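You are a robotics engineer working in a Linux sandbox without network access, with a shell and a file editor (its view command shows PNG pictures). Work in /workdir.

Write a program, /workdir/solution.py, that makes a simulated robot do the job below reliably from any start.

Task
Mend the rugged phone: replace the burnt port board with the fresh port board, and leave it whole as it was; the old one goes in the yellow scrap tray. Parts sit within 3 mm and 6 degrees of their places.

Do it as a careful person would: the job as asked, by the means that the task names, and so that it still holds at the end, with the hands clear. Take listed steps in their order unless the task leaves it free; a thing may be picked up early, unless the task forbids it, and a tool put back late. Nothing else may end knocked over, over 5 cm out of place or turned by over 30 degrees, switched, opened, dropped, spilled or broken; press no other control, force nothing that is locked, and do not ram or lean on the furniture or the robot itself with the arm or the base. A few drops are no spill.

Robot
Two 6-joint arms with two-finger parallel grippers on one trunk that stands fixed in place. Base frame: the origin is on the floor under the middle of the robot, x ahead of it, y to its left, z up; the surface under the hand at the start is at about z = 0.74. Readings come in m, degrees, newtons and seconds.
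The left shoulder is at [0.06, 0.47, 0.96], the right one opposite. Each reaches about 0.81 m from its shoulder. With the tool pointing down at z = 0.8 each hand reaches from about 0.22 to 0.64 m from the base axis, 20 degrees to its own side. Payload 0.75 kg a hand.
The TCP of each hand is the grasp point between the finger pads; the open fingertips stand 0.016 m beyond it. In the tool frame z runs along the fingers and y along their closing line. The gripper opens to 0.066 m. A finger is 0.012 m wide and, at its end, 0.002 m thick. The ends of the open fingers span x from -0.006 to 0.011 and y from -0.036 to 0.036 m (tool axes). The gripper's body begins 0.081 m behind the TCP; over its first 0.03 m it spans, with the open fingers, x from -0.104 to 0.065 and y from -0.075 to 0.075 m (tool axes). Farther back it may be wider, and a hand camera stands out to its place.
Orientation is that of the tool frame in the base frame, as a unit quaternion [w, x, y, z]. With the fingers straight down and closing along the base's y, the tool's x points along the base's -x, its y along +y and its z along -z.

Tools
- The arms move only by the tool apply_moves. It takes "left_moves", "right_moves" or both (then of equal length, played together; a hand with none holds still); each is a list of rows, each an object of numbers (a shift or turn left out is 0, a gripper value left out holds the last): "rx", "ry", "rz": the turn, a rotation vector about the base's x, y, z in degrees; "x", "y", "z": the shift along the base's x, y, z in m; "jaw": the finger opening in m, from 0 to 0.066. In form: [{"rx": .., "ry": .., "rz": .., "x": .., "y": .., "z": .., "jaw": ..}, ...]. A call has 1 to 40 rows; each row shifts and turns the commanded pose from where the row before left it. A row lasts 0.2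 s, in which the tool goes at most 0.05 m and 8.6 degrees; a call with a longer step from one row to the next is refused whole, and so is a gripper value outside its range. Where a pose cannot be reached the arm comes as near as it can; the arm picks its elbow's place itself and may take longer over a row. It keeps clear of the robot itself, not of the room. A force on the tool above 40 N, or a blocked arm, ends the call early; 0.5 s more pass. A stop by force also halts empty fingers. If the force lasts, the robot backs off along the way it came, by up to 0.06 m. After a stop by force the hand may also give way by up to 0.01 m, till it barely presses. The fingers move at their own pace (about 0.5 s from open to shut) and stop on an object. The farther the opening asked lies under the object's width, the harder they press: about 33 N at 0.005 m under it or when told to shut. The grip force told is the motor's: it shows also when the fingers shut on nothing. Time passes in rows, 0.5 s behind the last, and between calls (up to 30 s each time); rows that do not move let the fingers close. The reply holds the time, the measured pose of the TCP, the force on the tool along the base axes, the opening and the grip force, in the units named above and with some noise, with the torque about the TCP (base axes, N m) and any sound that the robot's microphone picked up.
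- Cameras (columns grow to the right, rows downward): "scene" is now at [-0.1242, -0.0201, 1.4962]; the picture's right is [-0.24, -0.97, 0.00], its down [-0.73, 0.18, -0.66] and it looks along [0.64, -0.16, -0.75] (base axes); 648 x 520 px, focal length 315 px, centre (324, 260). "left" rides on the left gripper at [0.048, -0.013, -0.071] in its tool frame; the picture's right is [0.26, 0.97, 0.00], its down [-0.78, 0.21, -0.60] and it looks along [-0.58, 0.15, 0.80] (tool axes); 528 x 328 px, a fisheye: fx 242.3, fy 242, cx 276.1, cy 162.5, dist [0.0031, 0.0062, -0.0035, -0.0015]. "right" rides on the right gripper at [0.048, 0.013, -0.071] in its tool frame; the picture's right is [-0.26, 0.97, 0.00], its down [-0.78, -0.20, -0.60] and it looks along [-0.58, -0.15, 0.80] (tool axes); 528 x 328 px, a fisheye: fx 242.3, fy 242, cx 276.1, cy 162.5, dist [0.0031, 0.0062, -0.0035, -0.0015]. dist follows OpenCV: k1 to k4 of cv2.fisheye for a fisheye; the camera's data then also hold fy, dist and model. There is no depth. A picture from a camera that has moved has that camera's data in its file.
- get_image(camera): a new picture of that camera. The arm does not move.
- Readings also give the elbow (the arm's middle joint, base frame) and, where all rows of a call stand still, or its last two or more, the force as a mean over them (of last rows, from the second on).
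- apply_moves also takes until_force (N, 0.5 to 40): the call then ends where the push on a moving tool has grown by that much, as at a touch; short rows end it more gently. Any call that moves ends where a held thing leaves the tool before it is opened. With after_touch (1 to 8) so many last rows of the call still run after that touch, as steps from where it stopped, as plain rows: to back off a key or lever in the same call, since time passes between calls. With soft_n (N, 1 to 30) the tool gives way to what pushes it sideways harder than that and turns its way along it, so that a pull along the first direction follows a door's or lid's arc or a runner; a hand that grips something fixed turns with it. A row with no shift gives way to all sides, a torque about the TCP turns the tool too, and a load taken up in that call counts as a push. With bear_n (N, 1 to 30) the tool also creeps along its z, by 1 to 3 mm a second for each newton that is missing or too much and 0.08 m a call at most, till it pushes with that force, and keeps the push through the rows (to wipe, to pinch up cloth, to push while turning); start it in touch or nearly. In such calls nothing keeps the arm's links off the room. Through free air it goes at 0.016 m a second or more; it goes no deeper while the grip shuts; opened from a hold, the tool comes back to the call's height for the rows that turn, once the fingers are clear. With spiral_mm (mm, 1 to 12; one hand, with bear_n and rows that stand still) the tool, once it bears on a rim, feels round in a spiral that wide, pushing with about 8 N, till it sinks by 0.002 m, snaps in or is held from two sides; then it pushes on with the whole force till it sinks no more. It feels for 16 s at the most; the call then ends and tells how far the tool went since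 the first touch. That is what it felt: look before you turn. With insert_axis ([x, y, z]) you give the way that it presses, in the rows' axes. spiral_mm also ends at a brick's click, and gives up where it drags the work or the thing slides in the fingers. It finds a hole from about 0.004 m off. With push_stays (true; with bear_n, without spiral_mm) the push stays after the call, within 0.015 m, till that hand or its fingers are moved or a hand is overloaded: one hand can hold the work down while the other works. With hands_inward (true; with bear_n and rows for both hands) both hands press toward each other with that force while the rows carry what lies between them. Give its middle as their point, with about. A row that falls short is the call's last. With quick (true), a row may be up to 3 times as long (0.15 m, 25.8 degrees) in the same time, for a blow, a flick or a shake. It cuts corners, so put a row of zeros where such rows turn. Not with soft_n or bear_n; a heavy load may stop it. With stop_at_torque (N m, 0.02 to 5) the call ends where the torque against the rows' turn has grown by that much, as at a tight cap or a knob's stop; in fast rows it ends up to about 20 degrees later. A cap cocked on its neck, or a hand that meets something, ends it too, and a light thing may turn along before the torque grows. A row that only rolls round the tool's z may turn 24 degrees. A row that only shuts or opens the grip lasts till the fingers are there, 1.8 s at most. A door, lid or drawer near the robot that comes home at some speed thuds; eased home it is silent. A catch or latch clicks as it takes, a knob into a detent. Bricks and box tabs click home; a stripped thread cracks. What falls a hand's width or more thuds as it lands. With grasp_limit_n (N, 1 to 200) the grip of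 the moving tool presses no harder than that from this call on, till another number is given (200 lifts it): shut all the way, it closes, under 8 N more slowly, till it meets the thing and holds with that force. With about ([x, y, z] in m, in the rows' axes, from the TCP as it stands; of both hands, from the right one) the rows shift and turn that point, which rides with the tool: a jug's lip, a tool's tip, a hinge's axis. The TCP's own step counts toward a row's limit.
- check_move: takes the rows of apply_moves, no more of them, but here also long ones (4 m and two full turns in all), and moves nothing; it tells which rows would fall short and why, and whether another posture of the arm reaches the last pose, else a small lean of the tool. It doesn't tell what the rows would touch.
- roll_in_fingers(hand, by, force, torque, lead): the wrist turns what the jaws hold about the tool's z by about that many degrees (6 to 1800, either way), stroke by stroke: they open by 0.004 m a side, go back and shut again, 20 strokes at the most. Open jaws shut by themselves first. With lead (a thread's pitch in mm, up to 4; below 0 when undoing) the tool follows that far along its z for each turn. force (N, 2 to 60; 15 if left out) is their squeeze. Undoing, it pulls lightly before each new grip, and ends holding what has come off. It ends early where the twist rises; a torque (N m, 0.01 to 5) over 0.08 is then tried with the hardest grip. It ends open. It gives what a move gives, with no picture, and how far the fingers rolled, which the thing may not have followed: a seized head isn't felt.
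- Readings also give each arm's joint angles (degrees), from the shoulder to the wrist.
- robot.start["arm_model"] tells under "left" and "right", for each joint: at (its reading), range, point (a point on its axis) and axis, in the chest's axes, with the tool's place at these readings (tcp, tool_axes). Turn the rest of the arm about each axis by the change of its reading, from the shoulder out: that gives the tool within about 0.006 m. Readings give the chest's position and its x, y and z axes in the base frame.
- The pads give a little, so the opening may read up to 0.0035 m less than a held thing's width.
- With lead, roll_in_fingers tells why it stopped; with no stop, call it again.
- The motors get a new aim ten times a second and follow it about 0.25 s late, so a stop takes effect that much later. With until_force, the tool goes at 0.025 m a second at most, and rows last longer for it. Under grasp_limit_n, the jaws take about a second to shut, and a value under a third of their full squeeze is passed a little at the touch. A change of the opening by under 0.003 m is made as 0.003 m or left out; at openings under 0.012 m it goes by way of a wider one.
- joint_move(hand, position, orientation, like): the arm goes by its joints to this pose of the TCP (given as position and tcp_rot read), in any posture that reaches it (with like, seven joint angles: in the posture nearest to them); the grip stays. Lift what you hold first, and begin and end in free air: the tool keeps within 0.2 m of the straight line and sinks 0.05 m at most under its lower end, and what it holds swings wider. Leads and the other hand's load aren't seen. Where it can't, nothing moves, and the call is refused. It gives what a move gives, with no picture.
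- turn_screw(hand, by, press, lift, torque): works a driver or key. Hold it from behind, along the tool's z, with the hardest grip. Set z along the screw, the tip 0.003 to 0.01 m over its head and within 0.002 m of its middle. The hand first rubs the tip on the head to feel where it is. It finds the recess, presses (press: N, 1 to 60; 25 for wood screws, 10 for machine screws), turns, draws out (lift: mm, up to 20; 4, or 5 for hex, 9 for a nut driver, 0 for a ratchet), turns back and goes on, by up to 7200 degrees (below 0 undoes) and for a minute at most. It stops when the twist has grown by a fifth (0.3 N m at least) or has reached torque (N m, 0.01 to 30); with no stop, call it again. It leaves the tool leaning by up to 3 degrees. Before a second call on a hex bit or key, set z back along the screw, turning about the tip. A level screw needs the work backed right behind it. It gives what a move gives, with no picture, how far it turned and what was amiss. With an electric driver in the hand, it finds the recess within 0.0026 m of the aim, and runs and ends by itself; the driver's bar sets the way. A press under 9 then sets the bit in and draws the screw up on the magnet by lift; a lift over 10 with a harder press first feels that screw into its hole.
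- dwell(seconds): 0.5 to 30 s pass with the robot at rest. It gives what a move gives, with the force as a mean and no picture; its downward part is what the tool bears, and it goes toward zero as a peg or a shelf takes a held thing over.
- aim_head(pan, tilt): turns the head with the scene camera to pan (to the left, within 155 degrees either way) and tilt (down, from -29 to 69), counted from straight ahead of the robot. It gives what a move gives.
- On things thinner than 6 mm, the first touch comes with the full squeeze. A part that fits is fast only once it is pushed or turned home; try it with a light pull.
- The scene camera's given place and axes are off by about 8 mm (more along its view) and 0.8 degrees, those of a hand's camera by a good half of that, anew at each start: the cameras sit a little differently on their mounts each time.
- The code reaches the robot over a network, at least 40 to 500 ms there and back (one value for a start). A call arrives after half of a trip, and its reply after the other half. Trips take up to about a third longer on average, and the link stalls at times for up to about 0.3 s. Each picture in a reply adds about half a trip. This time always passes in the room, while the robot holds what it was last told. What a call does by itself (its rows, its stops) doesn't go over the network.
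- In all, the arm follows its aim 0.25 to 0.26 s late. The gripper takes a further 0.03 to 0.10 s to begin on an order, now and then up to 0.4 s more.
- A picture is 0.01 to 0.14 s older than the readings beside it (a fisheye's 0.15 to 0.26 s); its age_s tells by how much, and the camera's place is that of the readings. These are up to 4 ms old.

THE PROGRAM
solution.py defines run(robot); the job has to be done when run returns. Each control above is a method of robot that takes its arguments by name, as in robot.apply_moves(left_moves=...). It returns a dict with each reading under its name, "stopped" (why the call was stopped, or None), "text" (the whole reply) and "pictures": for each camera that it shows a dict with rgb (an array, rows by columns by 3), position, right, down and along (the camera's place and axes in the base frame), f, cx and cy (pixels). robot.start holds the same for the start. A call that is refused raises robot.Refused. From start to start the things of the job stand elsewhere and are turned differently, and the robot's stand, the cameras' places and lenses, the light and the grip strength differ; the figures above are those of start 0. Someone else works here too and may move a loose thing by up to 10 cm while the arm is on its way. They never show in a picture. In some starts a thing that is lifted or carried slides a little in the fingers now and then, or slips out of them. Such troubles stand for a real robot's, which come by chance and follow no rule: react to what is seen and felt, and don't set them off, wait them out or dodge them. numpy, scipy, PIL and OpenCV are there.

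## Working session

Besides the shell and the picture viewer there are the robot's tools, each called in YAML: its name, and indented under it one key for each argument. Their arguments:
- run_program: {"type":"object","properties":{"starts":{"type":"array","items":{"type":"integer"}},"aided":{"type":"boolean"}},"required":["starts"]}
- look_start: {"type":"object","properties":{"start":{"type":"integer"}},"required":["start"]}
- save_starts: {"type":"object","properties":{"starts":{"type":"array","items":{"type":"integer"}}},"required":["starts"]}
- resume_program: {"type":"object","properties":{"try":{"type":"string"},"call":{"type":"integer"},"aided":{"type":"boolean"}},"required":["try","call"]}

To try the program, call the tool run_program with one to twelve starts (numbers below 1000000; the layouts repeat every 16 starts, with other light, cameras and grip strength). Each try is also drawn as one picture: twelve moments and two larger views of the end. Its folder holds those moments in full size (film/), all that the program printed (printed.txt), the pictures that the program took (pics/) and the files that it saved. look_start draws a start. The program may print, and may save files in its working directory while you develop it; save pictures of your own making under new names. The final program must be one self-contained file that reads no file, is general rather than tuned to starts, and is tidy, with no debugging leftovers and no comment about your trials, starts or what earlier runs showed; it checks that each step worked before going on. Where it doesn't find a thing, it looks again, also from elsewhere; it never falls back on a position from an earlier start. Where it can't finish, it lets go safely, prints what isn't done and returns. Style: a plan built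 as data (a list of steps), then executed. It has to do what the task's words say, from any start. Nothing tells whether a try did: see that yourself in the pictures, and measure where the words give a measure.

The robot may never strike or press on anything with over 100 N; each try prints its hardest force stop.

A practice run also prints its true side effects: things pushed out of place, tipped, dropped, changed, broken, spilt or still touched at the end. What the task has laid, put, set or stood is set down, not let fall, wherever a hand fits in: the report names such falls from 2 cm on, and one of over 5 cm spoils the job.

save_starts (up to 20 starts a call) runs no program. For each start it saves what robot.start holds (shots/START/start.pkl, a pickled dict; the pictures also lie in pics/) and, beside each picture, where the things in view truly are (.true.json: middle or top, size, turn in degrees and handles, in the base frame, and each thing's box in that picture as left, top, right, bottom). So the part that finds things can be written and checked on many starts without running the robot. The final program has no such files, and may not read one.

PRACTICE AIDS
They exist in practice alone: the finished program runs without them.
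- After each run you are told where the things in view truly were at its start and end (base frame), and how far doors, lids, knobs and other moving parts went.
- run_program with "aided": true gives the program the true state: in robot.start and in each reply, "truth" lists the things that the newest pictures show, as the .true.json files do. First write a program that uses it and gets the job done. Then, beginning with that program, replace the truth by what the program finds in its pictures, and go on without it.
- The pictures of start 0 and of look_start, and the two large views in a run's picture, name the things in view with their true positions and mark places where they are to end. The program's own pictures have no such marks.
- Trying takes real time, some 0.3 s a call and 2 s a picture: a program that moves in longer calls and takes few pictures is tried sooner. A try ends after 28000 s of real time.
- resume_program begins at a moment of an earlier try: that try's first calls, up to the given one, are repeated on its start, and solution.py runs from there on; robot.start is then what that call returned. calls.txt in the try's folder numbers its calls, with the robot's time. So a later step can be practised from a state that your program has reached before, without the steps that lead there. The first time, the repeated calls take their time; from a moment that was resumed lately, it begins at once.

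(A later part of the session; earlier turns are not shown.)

```bash
cd /workdir && cat src/g_job.py
```

```text
# ---------------------------------------------------------------- the job

ATTEMPTS = 5
MOST_TURNS = 5
SWUNG = 47
HOVER = 1.3 * MM
JAMS = [((0, 0, 0), 0.85), ((0, 14, -2), 0.4), ((0, -10, -3), 0.6)]
PRESS_FORCES = (22, 29)
OVERVIEWS = [(-0.17, 0.02, 0.21), (-0.12, -0.03, 0.19), (-0.2, 0, 0.15)]
STANDS = [(0, 0), (0.04, -0.02), (-0.03, -0.02), (0.04, 0.02)]
ROUND_PHONE = [(-0.13, 0.08), (0, 0.12), (0, 0), (-0.13, -0.08), (0, -0.12), (0.12, -0.05), (0.12, 0.08), (-0.2, 0)]


class Job:
    """The steps of the plan. Each checks its own result, raises Trouble if that is wrong, and can be tried again."""

    def __init__(self, robot):
        self.robot, self.bench = robot, Bench()
        self.hand = Hand(robot, self.bench)
        self.arm = self.hand.arm

    # ---- finding things

    def make_ready(self):
        """Move the left hand out of the way, and learn how the right one's camera sits."""
        aside = max(0.27 - self.robot.start["left_position"][1], 0)
        self.robot.apply_moves(left_moves=[{"y": aside / 8}] * 8)
        self.arm.anchor()
        self.arm.jaws(WIDE_OPEN)

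    def calibrate(self):
        for back in (0, 0.04, 0.04):
            self.hand.glide(shifted(self.hand.pose, np.array([-back, back, 0])))
            if self.hand.calibrate(self.robot.get_image(camera="right")["pictures"]["right"]):
                return
        raise Trouble("the fingers don't show in the hand's camera")

    def find_phone(self):
        """Find the phone with the head's camera, and then fix the hand against it with its own."""
        for aim in (None, (-15, 55), (-40, 50), (15, 50)):
            if aim:
                self.robot.aim_head(pan=aim[0], tilt=aim[1])
            self.scene = View(self.robot.get_image(camera="scene")["pictures"]["scene"])
            at = self.bench.match_phone(self.scene)
            if at is not None:
                break
        else:
            raise Trouble("the phone can't be found")
        group = self.bench.put_phone(flat_pose(*at[:2, 3], BENCH_Z, yaw_of(at)))
        for offset in OVERVIEWS:
            self.hand.travel(hand_pose(np.r_[self.bench.middle, BENCH_Z] + offset))
            if self.hand.orient(group):
                return
        raise Trouble("the phone doesn't show in the hand's camera")

    def survey(self):
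        """Find the things round the phone, and the bare places between them."""
        bench, view = self.bench, self.hand.look()
        bench.locate(view, "tray", flat_pose(*bench.middle, BENCH_Z))
        if bench.locate(view, "board rest", bench.last_pose("board rest")):
            bench.last_seen["fresh board"] = bench.things["board rest"].pose
        self.find("tray")
        self.find("fresh board")
        bodies, view = bench.bodies(), self.scene
        fit([view], bodies, {view: spread(15, 1.5), **dict.fromkeys(bodies, FIXED)}, (4, 3, 2))
        bench.map_clutter(view)

    def lookouts(self, name):
        """Places to seek a thing at, with the hand's pose for each: where it was last seen, then the whole bench.

        The camera looks aslant, since from straight above the lamp's sheen hides a glossy thing.
        """
        middle, last = self.bench.middle, self.bench.last_pose(name)
        places = [(last[:2, 3], yaw) for yaw in (0, 60, -50)] + [(middle + offset, 0) for offset in ROUND_PHONE]
        away = (-0.06, 0, 0.07) if self.hand.held else (-0.09, 0, 0.12)
        lookouts = [(xy, flat_pose(*xy, BENCH_Z, yaw) @ hand_pose(away)) for xy, yaw in places]
        return [(flat_pose(*xy, BENCH_Z, yaw_of(last)), at) for xy, at in lookouts if self.hand.reaches(at)]

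    def find(self, name):
        """The body of a thing; if its place isn't known, it is sought from one lookout after another."""
        bench, hand = self.bench, self.hand
        for place, lookout in [] if name in bench.things else self.lookouts(name):
            if not hand.held:
                self.arm.jaws(WIDE_OPEN)
            hand.travel(lookout)
            view = hand.look()
            rest = bench.things.get("board rest")
            if name == "fresh board" and not (rest and agrees(hand.matches[rest])):
                bench.things.pop("board rest", None)
                bench.locate(view, "board rest", place)
            if bench.locate(view, name, place) and (name not in PARTS or self.examine(bench.things[name], True)):
                break
            bench.things.pop(name, None)
        if name not in bench.things:
            raise Trouble(f"the {name} can't be found")
        return bench.things[name]

    def sight(self, body):
        """Look, and make sure that a thing still lies where it did."""
        view = self.hand.look()
        if not agrees(self.hand.matches[body], 0.6) and not agrees(self.bench.refit([view], body)):
            self.bench.lose(body.name)
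            raise Trouble(f"the {body.name} isn't where it was")

    def examine(self, body, tumbled=False):
        """Fit a part, which may be askew or tumbled, to close pictures from two sides. Returns whether it shows."""
        hand, views = self.hand, []
        level = Body(self.bench.shapes[body.name], self.bench.levelled(body))
        on_part = hand.grasp_on(level)
        if on_part is None:
            return False
        over = hand.aloft(level.pose @ on_part)
        stands = [shifted(over, over[:3, :2] @ offset * (1, 1, 0)) for offset in STANDS]
        hand.rise()
        self.arm.jaws(WIDE_OPEN)
        for stand in [stand for stand in stands if hand.reaches(stand)][:2]:
            hand.travel(stand)
            views.append(hand.look(unsure=body))
        if len(views) < 2:
            return False
        self.bench.align(views, body)
        if tumbled and body.name in FORMS:
            self.bench.tell_form(views, body)
        return self.bench.refit_askew(views, body) > (0.5 if body.upright else 0.77)

    # ---- taking and setting down

    def clipped(self):
        """Whether the cover is fast on the phone, going by the last sound of its clips."""
        return (["snap"] + [sound for sound in self.arm.heard if sound in ("pop", "snap")])[-1] == "snap"

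    def take(self, name):
        """Have a part in the fingers, right side up."""
        for _ in range(MOST_TURNS + 1):
            if not self.hand.held:
                self.pick_up(self.find(name))
            if self.hand.held.upright:
                return
            self.turn_over()
        raise Trouble(f"the {name} won't lie right side up")

    def pick_up(self, body):
        """Grip a part and lift it to the carrying height."""
        hand, name, spec = self.hand, body.name, body.shape.grasp
        on_part = hand.grasp_on(body)
        if on_part is None:
            raise Trouble(f"the {name} lies out of reach")
        clear = body.shape.size[2] - on_part[2, 3]
        over = lambda height: body.pose @ raised(on_part, height)
        hand.travel(over(clear + 25 * MM))
        self.arm.jaws(spec.opening)
        self.sight(body)
        hand.glide(over(clear + 6 * MM), stride=0.02)
        self.sight(body)
        hand.settle(over(clear + 5 * MM), spread((1.2, 1.2, 2), 1.5), 12)
        self.sight(body)
        target = over(0)
        hand.glide(raised(target, 2.5 * MM))
        hand.look()
        hand.settle(raised(target, 2 * MM), spread((1.2, 1.2, 1), 1.5), 6)
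        self.arm.jaws(spec.width + 3.7 * MM)
        hand.settle(target, spread((1.5, 1.5, 0.7), 1.5), 3)
        self.arm.grip()
        if abs(self.arm.width - spec.width) > 2 * MM:
            raise Trouble(f"the fingers missed the {name}")
        hand.hold(body)
        gripped = hand.pose
        if name == "cover" and self.clipped():
            self.unclip()
        hand.glide(raised(gripped, 14 * MM), stride=0.005, free=False)
        hand.look()
        hand.rise()

    def unclip(self):
        """Pull the cover off its clips. The phone lies loose, so it is jammed in its holder, in one way or another."""
        for lean, twist in JAMS:
            if self.clipped():
                self.pull(np.array(lean) * MM, twist)
        if self.clipped():
            self.hand.let_go(self.bench.seat("cover"))
            raise Trouble("the cover didn't come off")

    def pull(self, lean, twist):
        """Lean and twist, and pull bit by bit till the cover pops. If the phone rises with it, put that back."""
        arm, gripped = self.arm, self.arm.read
        arm.push(lean, rows=3)
        start, rise, twisted, pulled = arm.read[2, 3], 0, 0, 0
        while self.clipped() and rise < 1.2 * MM and pulled < 30 * MM:
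            more = np.clip((twist + arm.twist) / 0.17, 0, min(1.5, 8 - twisted))
            pull = 0 if more > 1 else 2.5 * MM if rise < 0.4 * MM else 1.5 * MM
            arm.push(np.array([0, 0, pull, 0, 0, more * DEG]), rows=2)
            rise, twisted, pulled = arm.read[2, 3] - start, twisted + more, pulled + pull
        arm.anchor()
        if self.clipped():
            arm.glide(raised(gripped, rise), raised(gripped, -5 * MM), stride=0.002, free=False)
            for _ in range(3):
                if arm.read[2, 3] > gripped[2, 3] + 0.4 * MM:
                    arm.push(np.array([0, 0, -5 * MM]), rows=2)
            arm.anchor()

    def lower(self, at):
        """Lower the held part to a pose."""
        hand = self.hand
        hand.glide(hand.holding(raised(at, 7 * MM)), stride=0.015)
        hand.look()
        hand.glide(hand.holding(at), free=False)
        hand.look()

    def set_down(self, at):
        """Lower the held part to a level pose, let go and draw the hand up."""
        hand, body = self.hand, self.hand.held
        self.lower(at)
        hand.let_go(flat_pose(*body.pose[:2, 3], at[2, 3], yaw_of(body.pose)))
        hand.rise()
        self.sight(body)

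    def spots(self, name):
        """The bare places for a part, best first, at which the hand can take it again."""
        spots = self.bench.free_spots(name, self.arm.chain.points[0])
        return (spot for spot in spots if self.hand.reaches(spot @ GRASPS[name].pose))

    def turn_over(self):
        """Swing the hand so far that the held part, let down on a bare place, comes to rest on its next side."""
        hand, body, places = self.hand, self.hand.held, []
        for spot in islice(self.spots(body.name), 40):
            at = hand_pose(spot[:3, 3], yaw_of(spot), SWUNG) @ hand.grip
            at = raised(at, BENCH_Z - apply(at, np.vstack(body.shape.solids))[:, 2].min())
            places += [(at, spot)] if hand.reaches(hand.holding(at)) else []
        if not places:
            raise Trouble(f"there is no room to turn the {body.name} over")
        at, spot = min(places, key=lambda place: hand.awkwardness(hand.holding(place[0]), body))
        for pitch in np.linspace(SWUNG / 4, SWUNG, 3):
            hand.travel(hand_pose(hand.holding(at)[:3, 3], yaw_of(spot), pitch))
            hand.look()
        self.lower(at)
        hand.let_go(spot)
        hand.rise()
        self.bench.lose(body.name)

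    def lay_aside(self, name):
        """Take a part and lay it on a bare place of the bench."""
        hand = self.hand
        self.take(name)
        spot = next((spot for spot in self.spots(name) if hand.reaches(hand.holding(spot))), None)
        if spot is None:
            raise Trouble(f"there is no room for the {name}")
        hand.travel(hand.holding(spot))
        hand.look()
        self.set_down(spot)

    def scrap(self, name):
        """Take a part and lay it in the middle of the tray."""
        hand = self.hand
        if self.in_tray(name):
            return
        self.take(name)
        tray = self.find("tray")
        middle = lambda: flat_pose(*tray.pose[:2, 3], BENCH_Z + 4 * MM, (yaw_of(tray.pose) + 70) % 180 - 70)
        hand.travel(hand.holding(middle()))
        self.sight(tray)
        self.set_down(middle())
        self.sight(tray)
        if not self.in_tray(name):
            raise Trouble(f"the {name} isn't in the tray")

    def in_tray(self, name):
        place = self.find(name).pose[:3, 3]
        return not self.hand.held and (abs(apply(inverse(self.find("tray").pose), place)) < (0.045, 0.036, 0.01)).all()

    def put_in(self, name):
        """Take a part, bring it just over the ribs of its seat in the phone and let it sink in."""
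        hand, spec = self.hand, PARTS[name]
        askew = tilt_of(self.find(name).pose) > 3
        self.take(name)
        if askew or tilt_of(GRASPS[name].pose @ hand.grip) > 6:
            self.lay_aside(name)
            self.take(name)
        body = hand.held
        over = lambda height: raised(self.bench.seat(name), spec.ribs + height)
        corner = np.linalg.norm(body.shape.size[:2])
        within = np.r_[np.minimum(spec.leeway[:2] / 3, 0.7 * MM), 1.1 * MM, 1.3 * DEG, 1.3 * DEG, 0.4 * MM / corner]
        hand.travel(hand.holding(over(0)))
        hand.look()
        hand.glide(hand.holding(over(HOVER + 1.5 * MM) @ pose((0, 1.5 * MM * (name == "cover"), 0))), stride=0.01)
        for slack in np.linspace(1.25, 1.7, 4):
            hand.look()
            if (abs(gap(over(HOVER), body.pose)) < within * slack).all():
                break
            hand.settle(hand.holding(over(HOVER)), within * slack / 1.25, 14, hand.grip)
        else:
            raise Trouble(f"the {name} doesn't come to rest over its seat")
        hand.let_go(self.bench.seat(name))
        hand.rise()
        self.check_seated(name)

    def check_seated(self, name):
        body = self.find(name)
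        if not self.examine(body):
            self.bench.lose(name)
            raise Trouble(f"the {name} doesn't show in its seat")
        if (abs(as_step(inverse(self.bench.seat(name)) @ body.pose)) > PARTS[name].leeway).any():
            raise Trouble(f"the {name} isn't in its seat")

    def close_up(self):
        """Lay the cover on, and press it by its handle till it snaps home."""
        hand = self.hand
        self.put_in("cover")
        for force in PRESS_FORCES:
            if self.clipped():
                break
            self.arm.jaws(0)
            cover = self.bench.things["cover"]
            for height in (12 * MM, 4 * MM):
                hand.glide(cover.pose @ hand_pose((0, 0, cover.shape.size[2] + height)), stride=0.015)
                hand.look()
            self.arm.press(force)
        if not self.clipped():
            raise Trouble("the cover didn't snap home")

    def withdraw(self):
        self.hand.rise()
        self.arm.jaws(WIDE_OPEN)
        if self.bench.middle is not None:
            self.hand.travel(hand_pose(np.r_[self.bench.middle, BENCH_Z] + OVERVIEWS[0]))

    # ---- when something goes wrong

    def recover(self):
        """Bring the hand up into free air, opened unless it holds its part."""
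        self.arm.anchor()
        if not self.hand.held and self.arm.width < WIDE_OPEN - 8 * MM:
            self.arm.jaws(self.arm.width + 8 * MM)
        self.hand.rise()

    def attempt(self, *actions):
        """Do some actions in turn. Returns what went wrong, or None."""
        try:
            for action in actions:
                action()
        except (Trouble, self.robot.Refused) as trouble:
            try:
                self.hand.feel()
            except Trouble as slip:
                return slip
            return trouble
        return None

    def do(self, step):
        """Carry out a step, trying again after a trouble, now and then with a new grip. Returns whether it is done."""
        for count in range(ATTEMPTS):
            trouble = self.attempt(lambda: step.action(self, *step.things))
            if not trouble:
                return True
            print(f"{step.words}: {trouble}")
            self.attempt(self.recover)
            if self.hand.held and count % 2:
                self.attempt(lambda: self.lay_aside(self.hand.held.name))
        return False

    def give_up(self):
        """Lay down what the hand holds, on a bare place or else where it is, and clear away."""
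        if self.hand.held:
            self.attempt(lambda: self.lay_aside(self.hand.held.name))
        if self.hand.held:
            self.attempt(self.recover, lambda: self.set_down(self.bench.levelled(self.hand.held)))
        self.attempt(self.recover, self.withdraw)


# ---------------------------------------------------------------- the plan

Step = namedtuple("Step", "words action things", defaults=[()])

PLAN = [
    Step("make the arms ready", Job.make_ready),
    Step("calibrate the hand's camera", Job.calibrate),
    Step("find the phone", Job.find_phone),
    Step("find the tray and the fresh board", Job.survey),
    Step("take the cover off", Job.lay_aside, ["cover"]),
    Step("take the battery out", Job.lay_aside, ["battery"]),
    Step("take the speaker out", Job.lay_aside, ["speaker"]),
    Step("put the burnt board in the tray", Job.scrap, ["burnt board"]),
    Step("put the fresh board in", Job.put_in, ["fresh board"]),
    Step("put the speaker back", Job.put_in, ["speaker"]),
    Step("put the battery back", Job.put_in, ["battery"]),
    Step("press the cover home", Job.close_up),
    Step("draw the hand away", Job.withdraw),
]


def run(robot):
    job = Job(robot)
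    for index, step in enumerate(PLAN):
        if not job.do(step):
            job.give_up()
            print("Not done: " + "; ".join(left.words for left in PLAN[index:]) + ".")
            return
    print("The phone is mended, and the burnt board lies in the tray.")
```

```bash
cd /workdir && cat src/e_bench.py src/f_hand.py
```

```text
# ---------------------------------------------------------------- the bench

MAP_CELL = 2 * MM
MAP_REACH = 0.36
ARM_REACH = 0.58
MOST_TURNED = {"speaker": 45, "upturned speaker": 45, "fresh board": 180}
QUARTER_TURNS = [flat_pose(0, 0, 0, yaw) for yaw in (0, 90, -90, 180)]


def agrees(match, share=0.5):
    return match.count >= 12 and match.share >= share


def showing(views, body, match):
    """The share of a body's edges that agree, counting those too that other things would hide or wash out."""
    bare = sum(len(shape_marks(view, body, [body]).points) for view in views)
    return match.share * match.count / max(match.count, bare, 12)


def looseness(bodies):
    """How far each body may have shifted between two looks."""
    return {body: FIXED if body.name == "holder" else FLAT for body in bodies}


class Bench:
    """The things whose places are known, and a map of the distance to everything else."""

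    def __init__(self):
        self.shapes = {name: Shape(name) for name in SHAPES}
        self.things, self.last_seen, self.middle = {}, {}, None
        self.clearance = np.ones(grid(MAP_REACH, MAP_REACH, MAP_CELL).shape[:2], np.float32)

    def bodies(self, but=None):
        return [body for body in self.things.values() if body is not but]

    def put(self, name, at):
        self.things[name] = Body(self.shapes[name], at, name)

    def lose(self, name):
        self.last_seen[name] = self.things.pop(name).pose

    def last_pose(self, name):
        """Where a thing was last seen or, if it never was, the middle of the bench before the phone."""
        return self.last_seen.get(name, flat_pose(*self.middle - (0.1, 0), BENCH_Z))

    def seat(self, name):
        return self.things["phone"].pose @ PARTS[name].seat

    def put_phone(self, at):
        """Take the holder to stand at some pose, with the whole phone in it. Returns what shows of them."""
        self.middle = at[:2, 3]
        self.put("holder", at)
        self.put("phone", raised(at, 10 * MM))
        for name in ("cover", "battery", "speaker", "burnt board"):
            self.put(name, self.seat(name))
        return [self.things[name] for name in ("holder", "phone", "cover")]

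    def match_phone(self, view):
        """The pose at which a picture shows the closed phone in its holder; or None."""
        told, best = view.pose, (0.6, None)
        looked_at = told[:3, 3] + told[:3, 2] * (BENCH_Z - told[2, 3]) / told[2, 2]
        for at in seek(view, self.shapes["holder"], pose(looked_at)):
            group = self.put_phone(at)
            matches = fit([view], group, {view: spread(10, 1.5), **dict.fromkeys(group, FIXED)}, (4, 3, 2)).values()
            at, view.pose = told @ inverse(view.pose) @ at, told
            if all(agrees(match, best[0]) for match in matches):
                best = min(match.share for match in matches), at
        return best[1]

    def ground(self, body):
        """Points on what lies under a body. The cover is hollow, and rests on its rim alone."""
        x, y, width, length = body.shape.blocks[0, :4]
        shares = grid(12, 12, 1).reshape(-1, 3) / 12
        shares = shares[abs(shares).max(1) >= (body.name == "cover")]
        places = apply(body.pose, shares * (width / 2 - MM, length / 2 - MM, 0) + (x, y, 0))
        below = [other for other in self.bodies(body) if body.name in PARTS or other.name == "holder"]
        return np.c_[places[:, :2], heights(below, places)]

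    def levelled(self, body):
        """The pose in which a body would lie level on most of what is under it."""
        return flat_pose(*body.pose[:2, 3], np.percentile(self.ground(body)[:, 2], 65), yaw_of(body.pose))

    def rested(self, body):
        """The pose in which a body would lie on the highest points under it, with its middle as low as can be."""
        points = self.ground(body)
        places = np.c_[points[:, :2] - body.pose[:2, 3], np.ones(len(points))]
        along_x, along_y, height = linprog(places.mean(0), -places, -points[:, 2], bounds=(None, None)).x
        level = flat_pose(*body.pose[:2, 3], height, yaw_of(body.pose))
        return shifted(level, np.r_[0, 0, 0, np.arctan([along_y, -along_x, 0])])

    def lodgings(self, body, eye):
        """The poses on the line of sight to a body in which it could lie, level or aslant."""
        seen, poses = body.pose, []
        for height in BENCH_Z + np.arange(0, 40, 5) * MM:
            body.pose = shifted(seen, (eye - seen[:3, 3]) * (height - seen[2, 3]) / (eye[2] - seen[2, 3]))
            for at in (self.levelled(body), self.rested(body)):
                new = all((abs(gap(at, other)) > spread(2, 4))[2:5].any() for other in poses)
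                poses += [at] if new and abs(at[2, 3] - height) < 3.5 * MM else []
        return poses

    def refit(self, views, body):
        """Fit a body that may have shifted in its plane. Returns the match."""
        bodies = self.bodies(body) + [body]
        scan(views, bodies, body, lattice(x=(8, 1), y=(8, 1), rz=(8, 2)))
        return fit(views, bodies, {body: 3 * FLAT})[body]

    def refit_askew(self, views, body):
        """Fit a part that may lie level or askew, which takes pictures from two sides. Returns how well it shows."""
        bodies, start, body.pose = self.bodies(body) + [body], body.pose, self.levelled(body)
        level, flat, rested = showing(views, body, self.refit(views, body)), body.pose, self.rested(body)
        loosely = lambda: (showing(views, body, fit(views, bodies, {body: ASKEW})[body]), body.pose)
        fits = [loosely()]
        for body.pose in [] if fits[0][0] > 0.85 else [flat, rested, start]:
            scan(views, bodies, body, lattice((4, 1), (4, 1), (6, 1.5), (16, 8), (16, 8)))
            fits.append(loosely())
        share, body.pose = max(fits, key=lambda entry: entry[0])
        if share < level or (abs(gap(body.pose, flat)) < spread(0.9, 4))[2:5].all():
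            share, body.pose = level, flat
        return share

    def align(self, views, unsure):
        """Fit the cameras of some pictures to one and the same layout of the things, but for an unsure one."""
        loose = {**dict.fromkeys(views, spread(1, 0.4)), **looseness(self.bodies(unsure))}
        fit(views, self.bodies(), loose, (3, 2, 2))

    def forms(self, name):
        return [self.shapes[form] for form in FORMS.get(name, [name])]

    def tell_form(self, views, body):
        """Find on which side a part lies, and which way round. If in doubt, it lies upright and as it did."""
        start, fits = body.pose, []
        for body.shape in self.forms(body.name):
            for quarter in QUARTER_TURNS:
                body.pose = start @ quarter
                share, count = self.refit(views, body)
                merit = (3 * share - 2) * count + 65 * body.upright - abs(yaw_of(quarter)) / 15
                fits.append((merit, body.shape, body.pose))
        _, body.shape, body.pose = max(fits, key=lambda entry: entry[0])

    def sightings(self, view, body):
        """Where a picture seems to show a body, round the pose that it had: each time a merit and the body there."""
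        least = 0.4 if body.upright and body.name in PARTS else 0.65
        for body.pose in seek(view, body.shape, self.levelled(body), MOST_TURNED.get(body.shape.name, 90)):
            for body.pose in self.lodgings(body, view.pose[:3, 3]):
                if self.room(self.clearance, body.pose[:3, 3]) > 0:
                    match = self.refit([view], body)
                    if body.name in PARTS and tilt_of(body.pose) > 2:
                        match = fit([view], self.bodies() + [body], {body: ASKEW})[body]
                    share = showing([view], body, match)
                    if share > least and not self.mistaken(body):
                        yield share * match.count ** 0.5, Body(body.shape, body.pose, body.name)

    def mistaken(self, body):
        """Whether a body lies just where another of the same size is known to: the two boards look alike."""
        alike = [other for other in self.bodies(body) if np.allclose(other.shape.size, body.shape.size)]
        return any(np.linalg.norm(gap(other.pose, body.pose)[:2]) < 15 * MM for other in alike)

    def locate(self, view, name, last):
        """Seek a thing in a picture, round the pose that it last had. Returns whether it seems to show."""
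        found = [entry for shape in self.forms(name) for entry in self.sightings(view, Body(shape, last, name))]
        if found:
            self.things[name] = max(found, key=lambda entry: entry[0])[1]
        return bool(found)

    def map_clutter(self, view):
        """Note, for each place, the distance to the next that shows neither the bench top nor a known thing."""
        places = grid(MAP_REACH, MAP_REACH, MAP_CELL) + (*self.middle, BENCH_Z)
        pixels = view.project(places)
        seen = view.sees(pixels)
        view.hide([corners for body in self.bodies() for corners in body.solids()])
        known = cv2.dilate((seen & ~view.sees(pixels)).astype(np.uint8), np.ones((7, 7), np.uint8)) > 0
        tones = np.log(cv2.GaussianBlur(sample(view.colour, pixels), (0, 0), 1.2) + 1e-3)
        hues = tones - tones.mean(-1, keepdims=True)
        near = seen & ~known & (np.linalg.norm(places[..., :2] - self.middle, axis=-1) < 0.15)
        bare = seen & (np.linalg.norm(hues - np.median(hues[near], axis=0), axis=-1) < 0.09)
        clutter = cv2.morphologyEx((~bare & ~known).astype(np.uint8), cv2.MORPH_OPEN, np.ones((3, 3), np.uint8))
        self.clearance = cv2.distanceTransform(1 - clutter, cv2.DIST_L2, 5) * MAP_CELL

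    def cells(self, points):
        return (points[..., :2] - self.middle + MAP_REACH) / MAP_CELL

    def room(self, distances, points):
        return sample(distances, self.cells(points), cv2.INTER_NEAREST)

    def free_spots(self, name, shoulder):
        """Poses, best first, at which a part can lie on the bench within the hand's reach, room and sight."""
        taken = np.zeros(self.clearance.shape, np.uint8)
        for corners in (c for body in self.bodies(self.things[name]) for c in body.solids()):
            cv2.fillConvexPoly(taken, cv2.convexHull(self.cells(corners).round().astype(np.int32)), 1)
        nearest = np.minimum(cv2.distanceTransform(1 - taken, cv2.DIST_L2, 5) * MAP_CELL, self.clearance)
        on_part, half = GRASPS[name].pose, self.shapes[name].size
        fingers = grid(6 * MM, GRASPS[name].opening / 2 + 6 * MM, 3 * MM).reshape(-1, 3)
        sight = grid(0, 9 * MM, 3 * MM).reshape(-1, 3) + (28 * MM, 0, 0)
        footprint = np.vstack([grid(1, 1, 1 / 6).reshape(-1, 3) * half, apply(on_part, np.vstack([fingers, sight]))])
        places, spots = grid(0.27, 0.27, 5 * MM).reshape(-1, 1, 3) + (*self.middle, BENCH_Z), []
        for yaw in range(-120, 61, 15):
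            rotation = turn("z", yaw).T
            room = self.room(nearest, places + footprint @ rotation).min(1)
            tips = places[:, 0] + on_part[:3, 3] @ rotation
            overhead = self.room(self.clearance, tips) * (np.linalg.norm((tips - shoulder)[:, :2], axis=1) < ARM_REACH)
            way = np.linalg.norm(places[:, 0] - self.seat(name)[:3, 3], axis=1)
            merit = 16 * np.minimum(room, 14 * MM) + 3 * np.minimum(overhead, 65 * MM) - way - 0.1 * MM * abs(yaw)
            spots += [(merit[k], (*places[k, 0], yaw)) for k in np.nonzero((room > 5 * MM) & (overhead > 40 * MM))[0]]
        return (flat_pose(*spot) for _, spot in sorted(spots, reverse=True))


# ---------------------------------------------------------------- the hand and its camera

CARRY_Z = BENCH_Z + 45 * MM
WIDE_OPEN = 0.066
WRIST_BEND = 22 * DEG
BELOW_TIPS = np.array([(0, -35, 12), (0, 35, 12)]) * MM
HOUSING = (grid(96, 96, 16).reshape(-1, 3) + (-24, 0, -88)) * MM
IN_FINGERS = spread((1, 0.4, 4), (0.6, 2, 0.6))
SLIDES = [lattice(x=(2, 1), z=(8, 1)), lattice(x=(8, 1), z=(8, 1), ry=(12, 3))]


class Hand:
    """The right hand in the work frame: the arm's readings, with the correction that the last picture gave."""

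    def __init__(self, robot, bench):
        self.robot, self.bench, self.arm = robot, bench, Arm(robot)
        self.mount, self.correction, self.fixes = MOUNT, np.zeros(6), []
        self.held, self.grip, self.matches = None, None, {}

    @property
    def pose(self):
        return shifted(self.arm.read @ TIPS, self.correction)

    def reading(self, target):
        return shifted(target, -self.correction) @ inverse(TIPS)

    def reaches(self, target):
        return self.arm.chain.allows(self.arm.chain.posture(self.reading(target)), 1.5 * DEG)

    def awkwardness(self, at, body):
        """How badly a pose by a body suits the hand: for what it would touch, and for a wrist too straight to steer."""
        points = apply(at, np.vstack(Fingers(body.shape.grasp.opening).solids + [HOUSING]))
        things = heights(self.bench.bodies(body), points) - points[:, 2] - 1.5 * MM
        clutter = (BENCH_Z + 50 * MM - points[:, 2]) * (self.bench.room(self.bench.clearance, points) == 0)
        straight = WRIST_BEND - self.arm.chain.posture(self.reading(at))[4]
        return np.maximum([10 * things.max() / MM, clutter.max() / MM, 3 * straight / DEG], 0).sum()

    def grasp_on(self, body):
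        """The hand's pose on a part: the usual one, pitched if that is out of reach or awkward; or None."""
        quarters, grasps = QUARTER_TURNS if body.shape.name == "upturned speaker" else QUARTER_TURNS[:1], []
        for pitch in (0, 10, -10, 20, -20, 30, -30):
            pitched = raised(body.shape.grasp.pose @ pose(rotation=turn("y", pitch)), abs(pitch) * DEG * 4 * MM)
            for at in (quarter @ pitched for quarter in quarters):
                if all(self.reaches(body.pose @ raised(at, z)) for z in (0, 45 * MM)):
                    useless = body.upright and not self.reaches(self.aloft(self.bench.seat(body.name) @ at))
                    grasps.append((self.awkwardness(body.pose @ at, body) + abs(pitch) + 100 * useless, at))
        return min(grasps, key=lambda entry: entry[0])[1] if grasps else None

    def holding(self, at):
        """The hand's pose that puts the held part at some pose."""
        return at @ inverse(self.grip)

    def glide(self, target, **options):
        self.arm.glide(self.reading(target), **options)

    def settle(self, target, within, tries, frame=np.eye(4)):
        self.arm.settle(self.reading(target), TIPS @ frame, within, tries)

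    def aloft(self, target):
        """A pose raised, if need be, till the fingers and what they hold pass over everything on the bench."""
        points = apply(self.grip, np.vstack(self.held.shape.solids)) if self.held else BELOW_TIPS
        tops = [corners[:, 2].max() + 6 * MM for body in self.bench.bodies(self.held) for corners in body.solids()]
        return raised(target, max(max(tops + [CARRY_Z]) - apply(target, points)[:, 2].min(), 0))

    def rise(self):
        if self.aloft(self.pose)[2, 3] > self.pose[2, 3] + 3 * MM:
            self.glide(self.aloft(self.pose), stride=0.015)

    def travel(self, target):
        """Go up, and across to a pose or to the carrying height over it. The wrist turns the way its stops allow."""
        self.rise()
        chain, end = self.arm.chain, self.reading(self.aloft(target))
        joints = chain.posture(end)
        if not chain.allows(joints):
            raise Trouble("a pose is out of reach")
        halfway = pose((self.arm.read + end)[:3, 3] / 2, chain.forward((self.arm.joints + joints) / 2)[0][:3, :3])
        self.arm.glide(halfway, end, stride=0.025 if self.held else 0.04)

    def picture(self):
        view = View(self.robot.get_image(camera="right")["pictures"]["right"])
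        view.pose = self.pose @ self.mount
        view.hide(Body(Fingers(self.arm.width), self.pose).solids())
        return view

    def calibrate(self, picture):
        """Find how the camera sits on the hand from a picture of the open fingers. Returns whether they showed."""
        view, fingers = View(picture), Body(Fingers(self.arm.width), inverse(MOUNT))
        view.pose = np.eye(4)
        scan([view], [], fingers, lattice((12, 1), (8, 1), (12, 1.5)))
        view.pose, fingers.pose = inverse(fingers.pose), np.eye(4)
        match = fit([view], [], {view: spread(3, 0.5), fingers: FIXED}, (5, 3, 2))[fingers]
        self.mount = view.pose
        return agrees(match, 0.6)

    def orient(self, group):
        """Fix the hand against some bodies while it may still be far off. Returns whether they showed."""
        view = self.picture()
        snap(view, group, group, lattice(rx=(12, 0.7), ry=(12, 0.7), rz=(9, 3)))
        matches = fit([view], group, {view: spread(15, 4), **dict.fromkeys(group, FIXED)}, (8, 6, 4, 3, 2))
        return all(agrees(match, 0.6) for match in matches.values()) and self.fix(view, 1.5)

    def recall(self):
        """Take up the correction of a fix made close by, or else keep the last. Returns how far off that was made."""
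        ways = np.array([np.linalg.norm(gap(self.arm.read, read) / spread(150, 90)) for read, _ in self.fixes])
        nearest = np.r_[ways[:-1] + 0.1, ways[-1]].argmin()
        nearest = nearest if ways[nearest] < 0.3 else -1
        self.correction = self.fixes[nearest][1]
        return min(ways[nearest], 1.5)

    def look(self, unsure=None):
        """Take a picture, and from it correct the poses of the hand, of what it holds and of the things in sight."""
        self.feel()
        unrest = self.recall()
        view = self.picture()
        clear, self.matches = view.clear, {}
        if self.held:
            self.held.pose = self.pose @ self.grip
            self.matches[self.held] = self.follow(view)
            view.hide(self.held.solids())
        self.fix(view, unrest, unsure)
        if self.held:
            self.held.pose = self.pose @ self.grip
        view.clear = clear
        return view

    def fix(self, view, unrest, unsure=None):
        """Fit the camera to those things, but for an unsure one, that lie where they did. Returns whether any do.

        The unrest tells how far the hand is from where its correction was found.
        """
        bodies = self.bench.bodies(self.held)
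        before = {thing: thing.pose for thing in [view] + bodies}
        doubt, reach = spread(0.3 + 4 * unrest, 0.15 + 1.6 * unrest), (0.5 + 2.5 * unrest, 0.5)
        marks = [body for body in bodies if body is not unsure]
        while marks:
            snap(view, bodies, marks, lattice(rx=reach, ry=reach))
            self.matches.update(fit([view], bodies, {view: doubt, **looseness(marks)}, priors=before))
            stray = [body for body in marks if self.matches[body].count >= 12 and not agrees(self.matches[body], 0.4)]
            if not stray and any(agrees(self.matches[body]) for body in marks):
                self.correction = gap(view.pose @ inverse(self.mount), self.arm.read @ TIPS)
                self.fixes.append((self.arm.read, self.correction))
                return True
            for thing, at in before.items():
                thing.pose = at
            marks = [body for body in marks if stray and body not in stray]
        return False

    def follow(self, view):
        """Note where the held part has slid to, if the picture shows that it has. Returns its match."""
        held, bodies, axes = self.held, self.bench.bodies(), self.grip[:3, :3]
        kept, match = held.pose, fit([view], bodies, {held: FIXED}, (2,))[held]
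        doubt = (IN_FINGERS.reshape(2, 3) @ abs(axes)).ravel()
        for steps in SLIDES:
            held.pose = kept
            scan([view], bodies, held, (steps.reshape(-1, 3) @ axes).reshape(-1, 6))
            slid = fit([view], bodies, {held: doubt}, (3, 2, 2), {held: kept})[held]
            if agrees(slid, max(match.share + 0.08, 0.45)):
                self.grip, match = inverse(self.pose) @ held.pose, slid
        held.pose = self.pose @ self.grip
        return match

    def hold(self, body):
        """Note how a part sits in the shut fingers. One with a plain face is known by its outline."""
        view = self.look()
        if not agrees(self.matches[body], 0.6):
            before = body.pose
            body.pose = body.pose if agrees(self.bench.refit([view], body)) else before
        self.held, self.grip = body, inverse(self.pose) @ body.pose
        body.marks = face_marks(view, body) if body.upright and body.name != "cover" else None

    def feel(self):
        """Check that the fingers still hold their part."""
        if self.held and self.arm.width < self.held.shape.grasp.width - 4 * MM:
            name, self.held.pose, self.held = self.held.name, self.pose @ self.grip, None
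            self.bench.lose(name)
            raise Trouble(f"the {name} slipped out of the fingers")

    def let_go(self, at):
        """Open the fingers, and take the part to come to rest at some pose."""
        body, self.held = self.held, None
        body.pose, body.marks = at, None
        self.arm.jaws(body.shape.grasp.opening)
```

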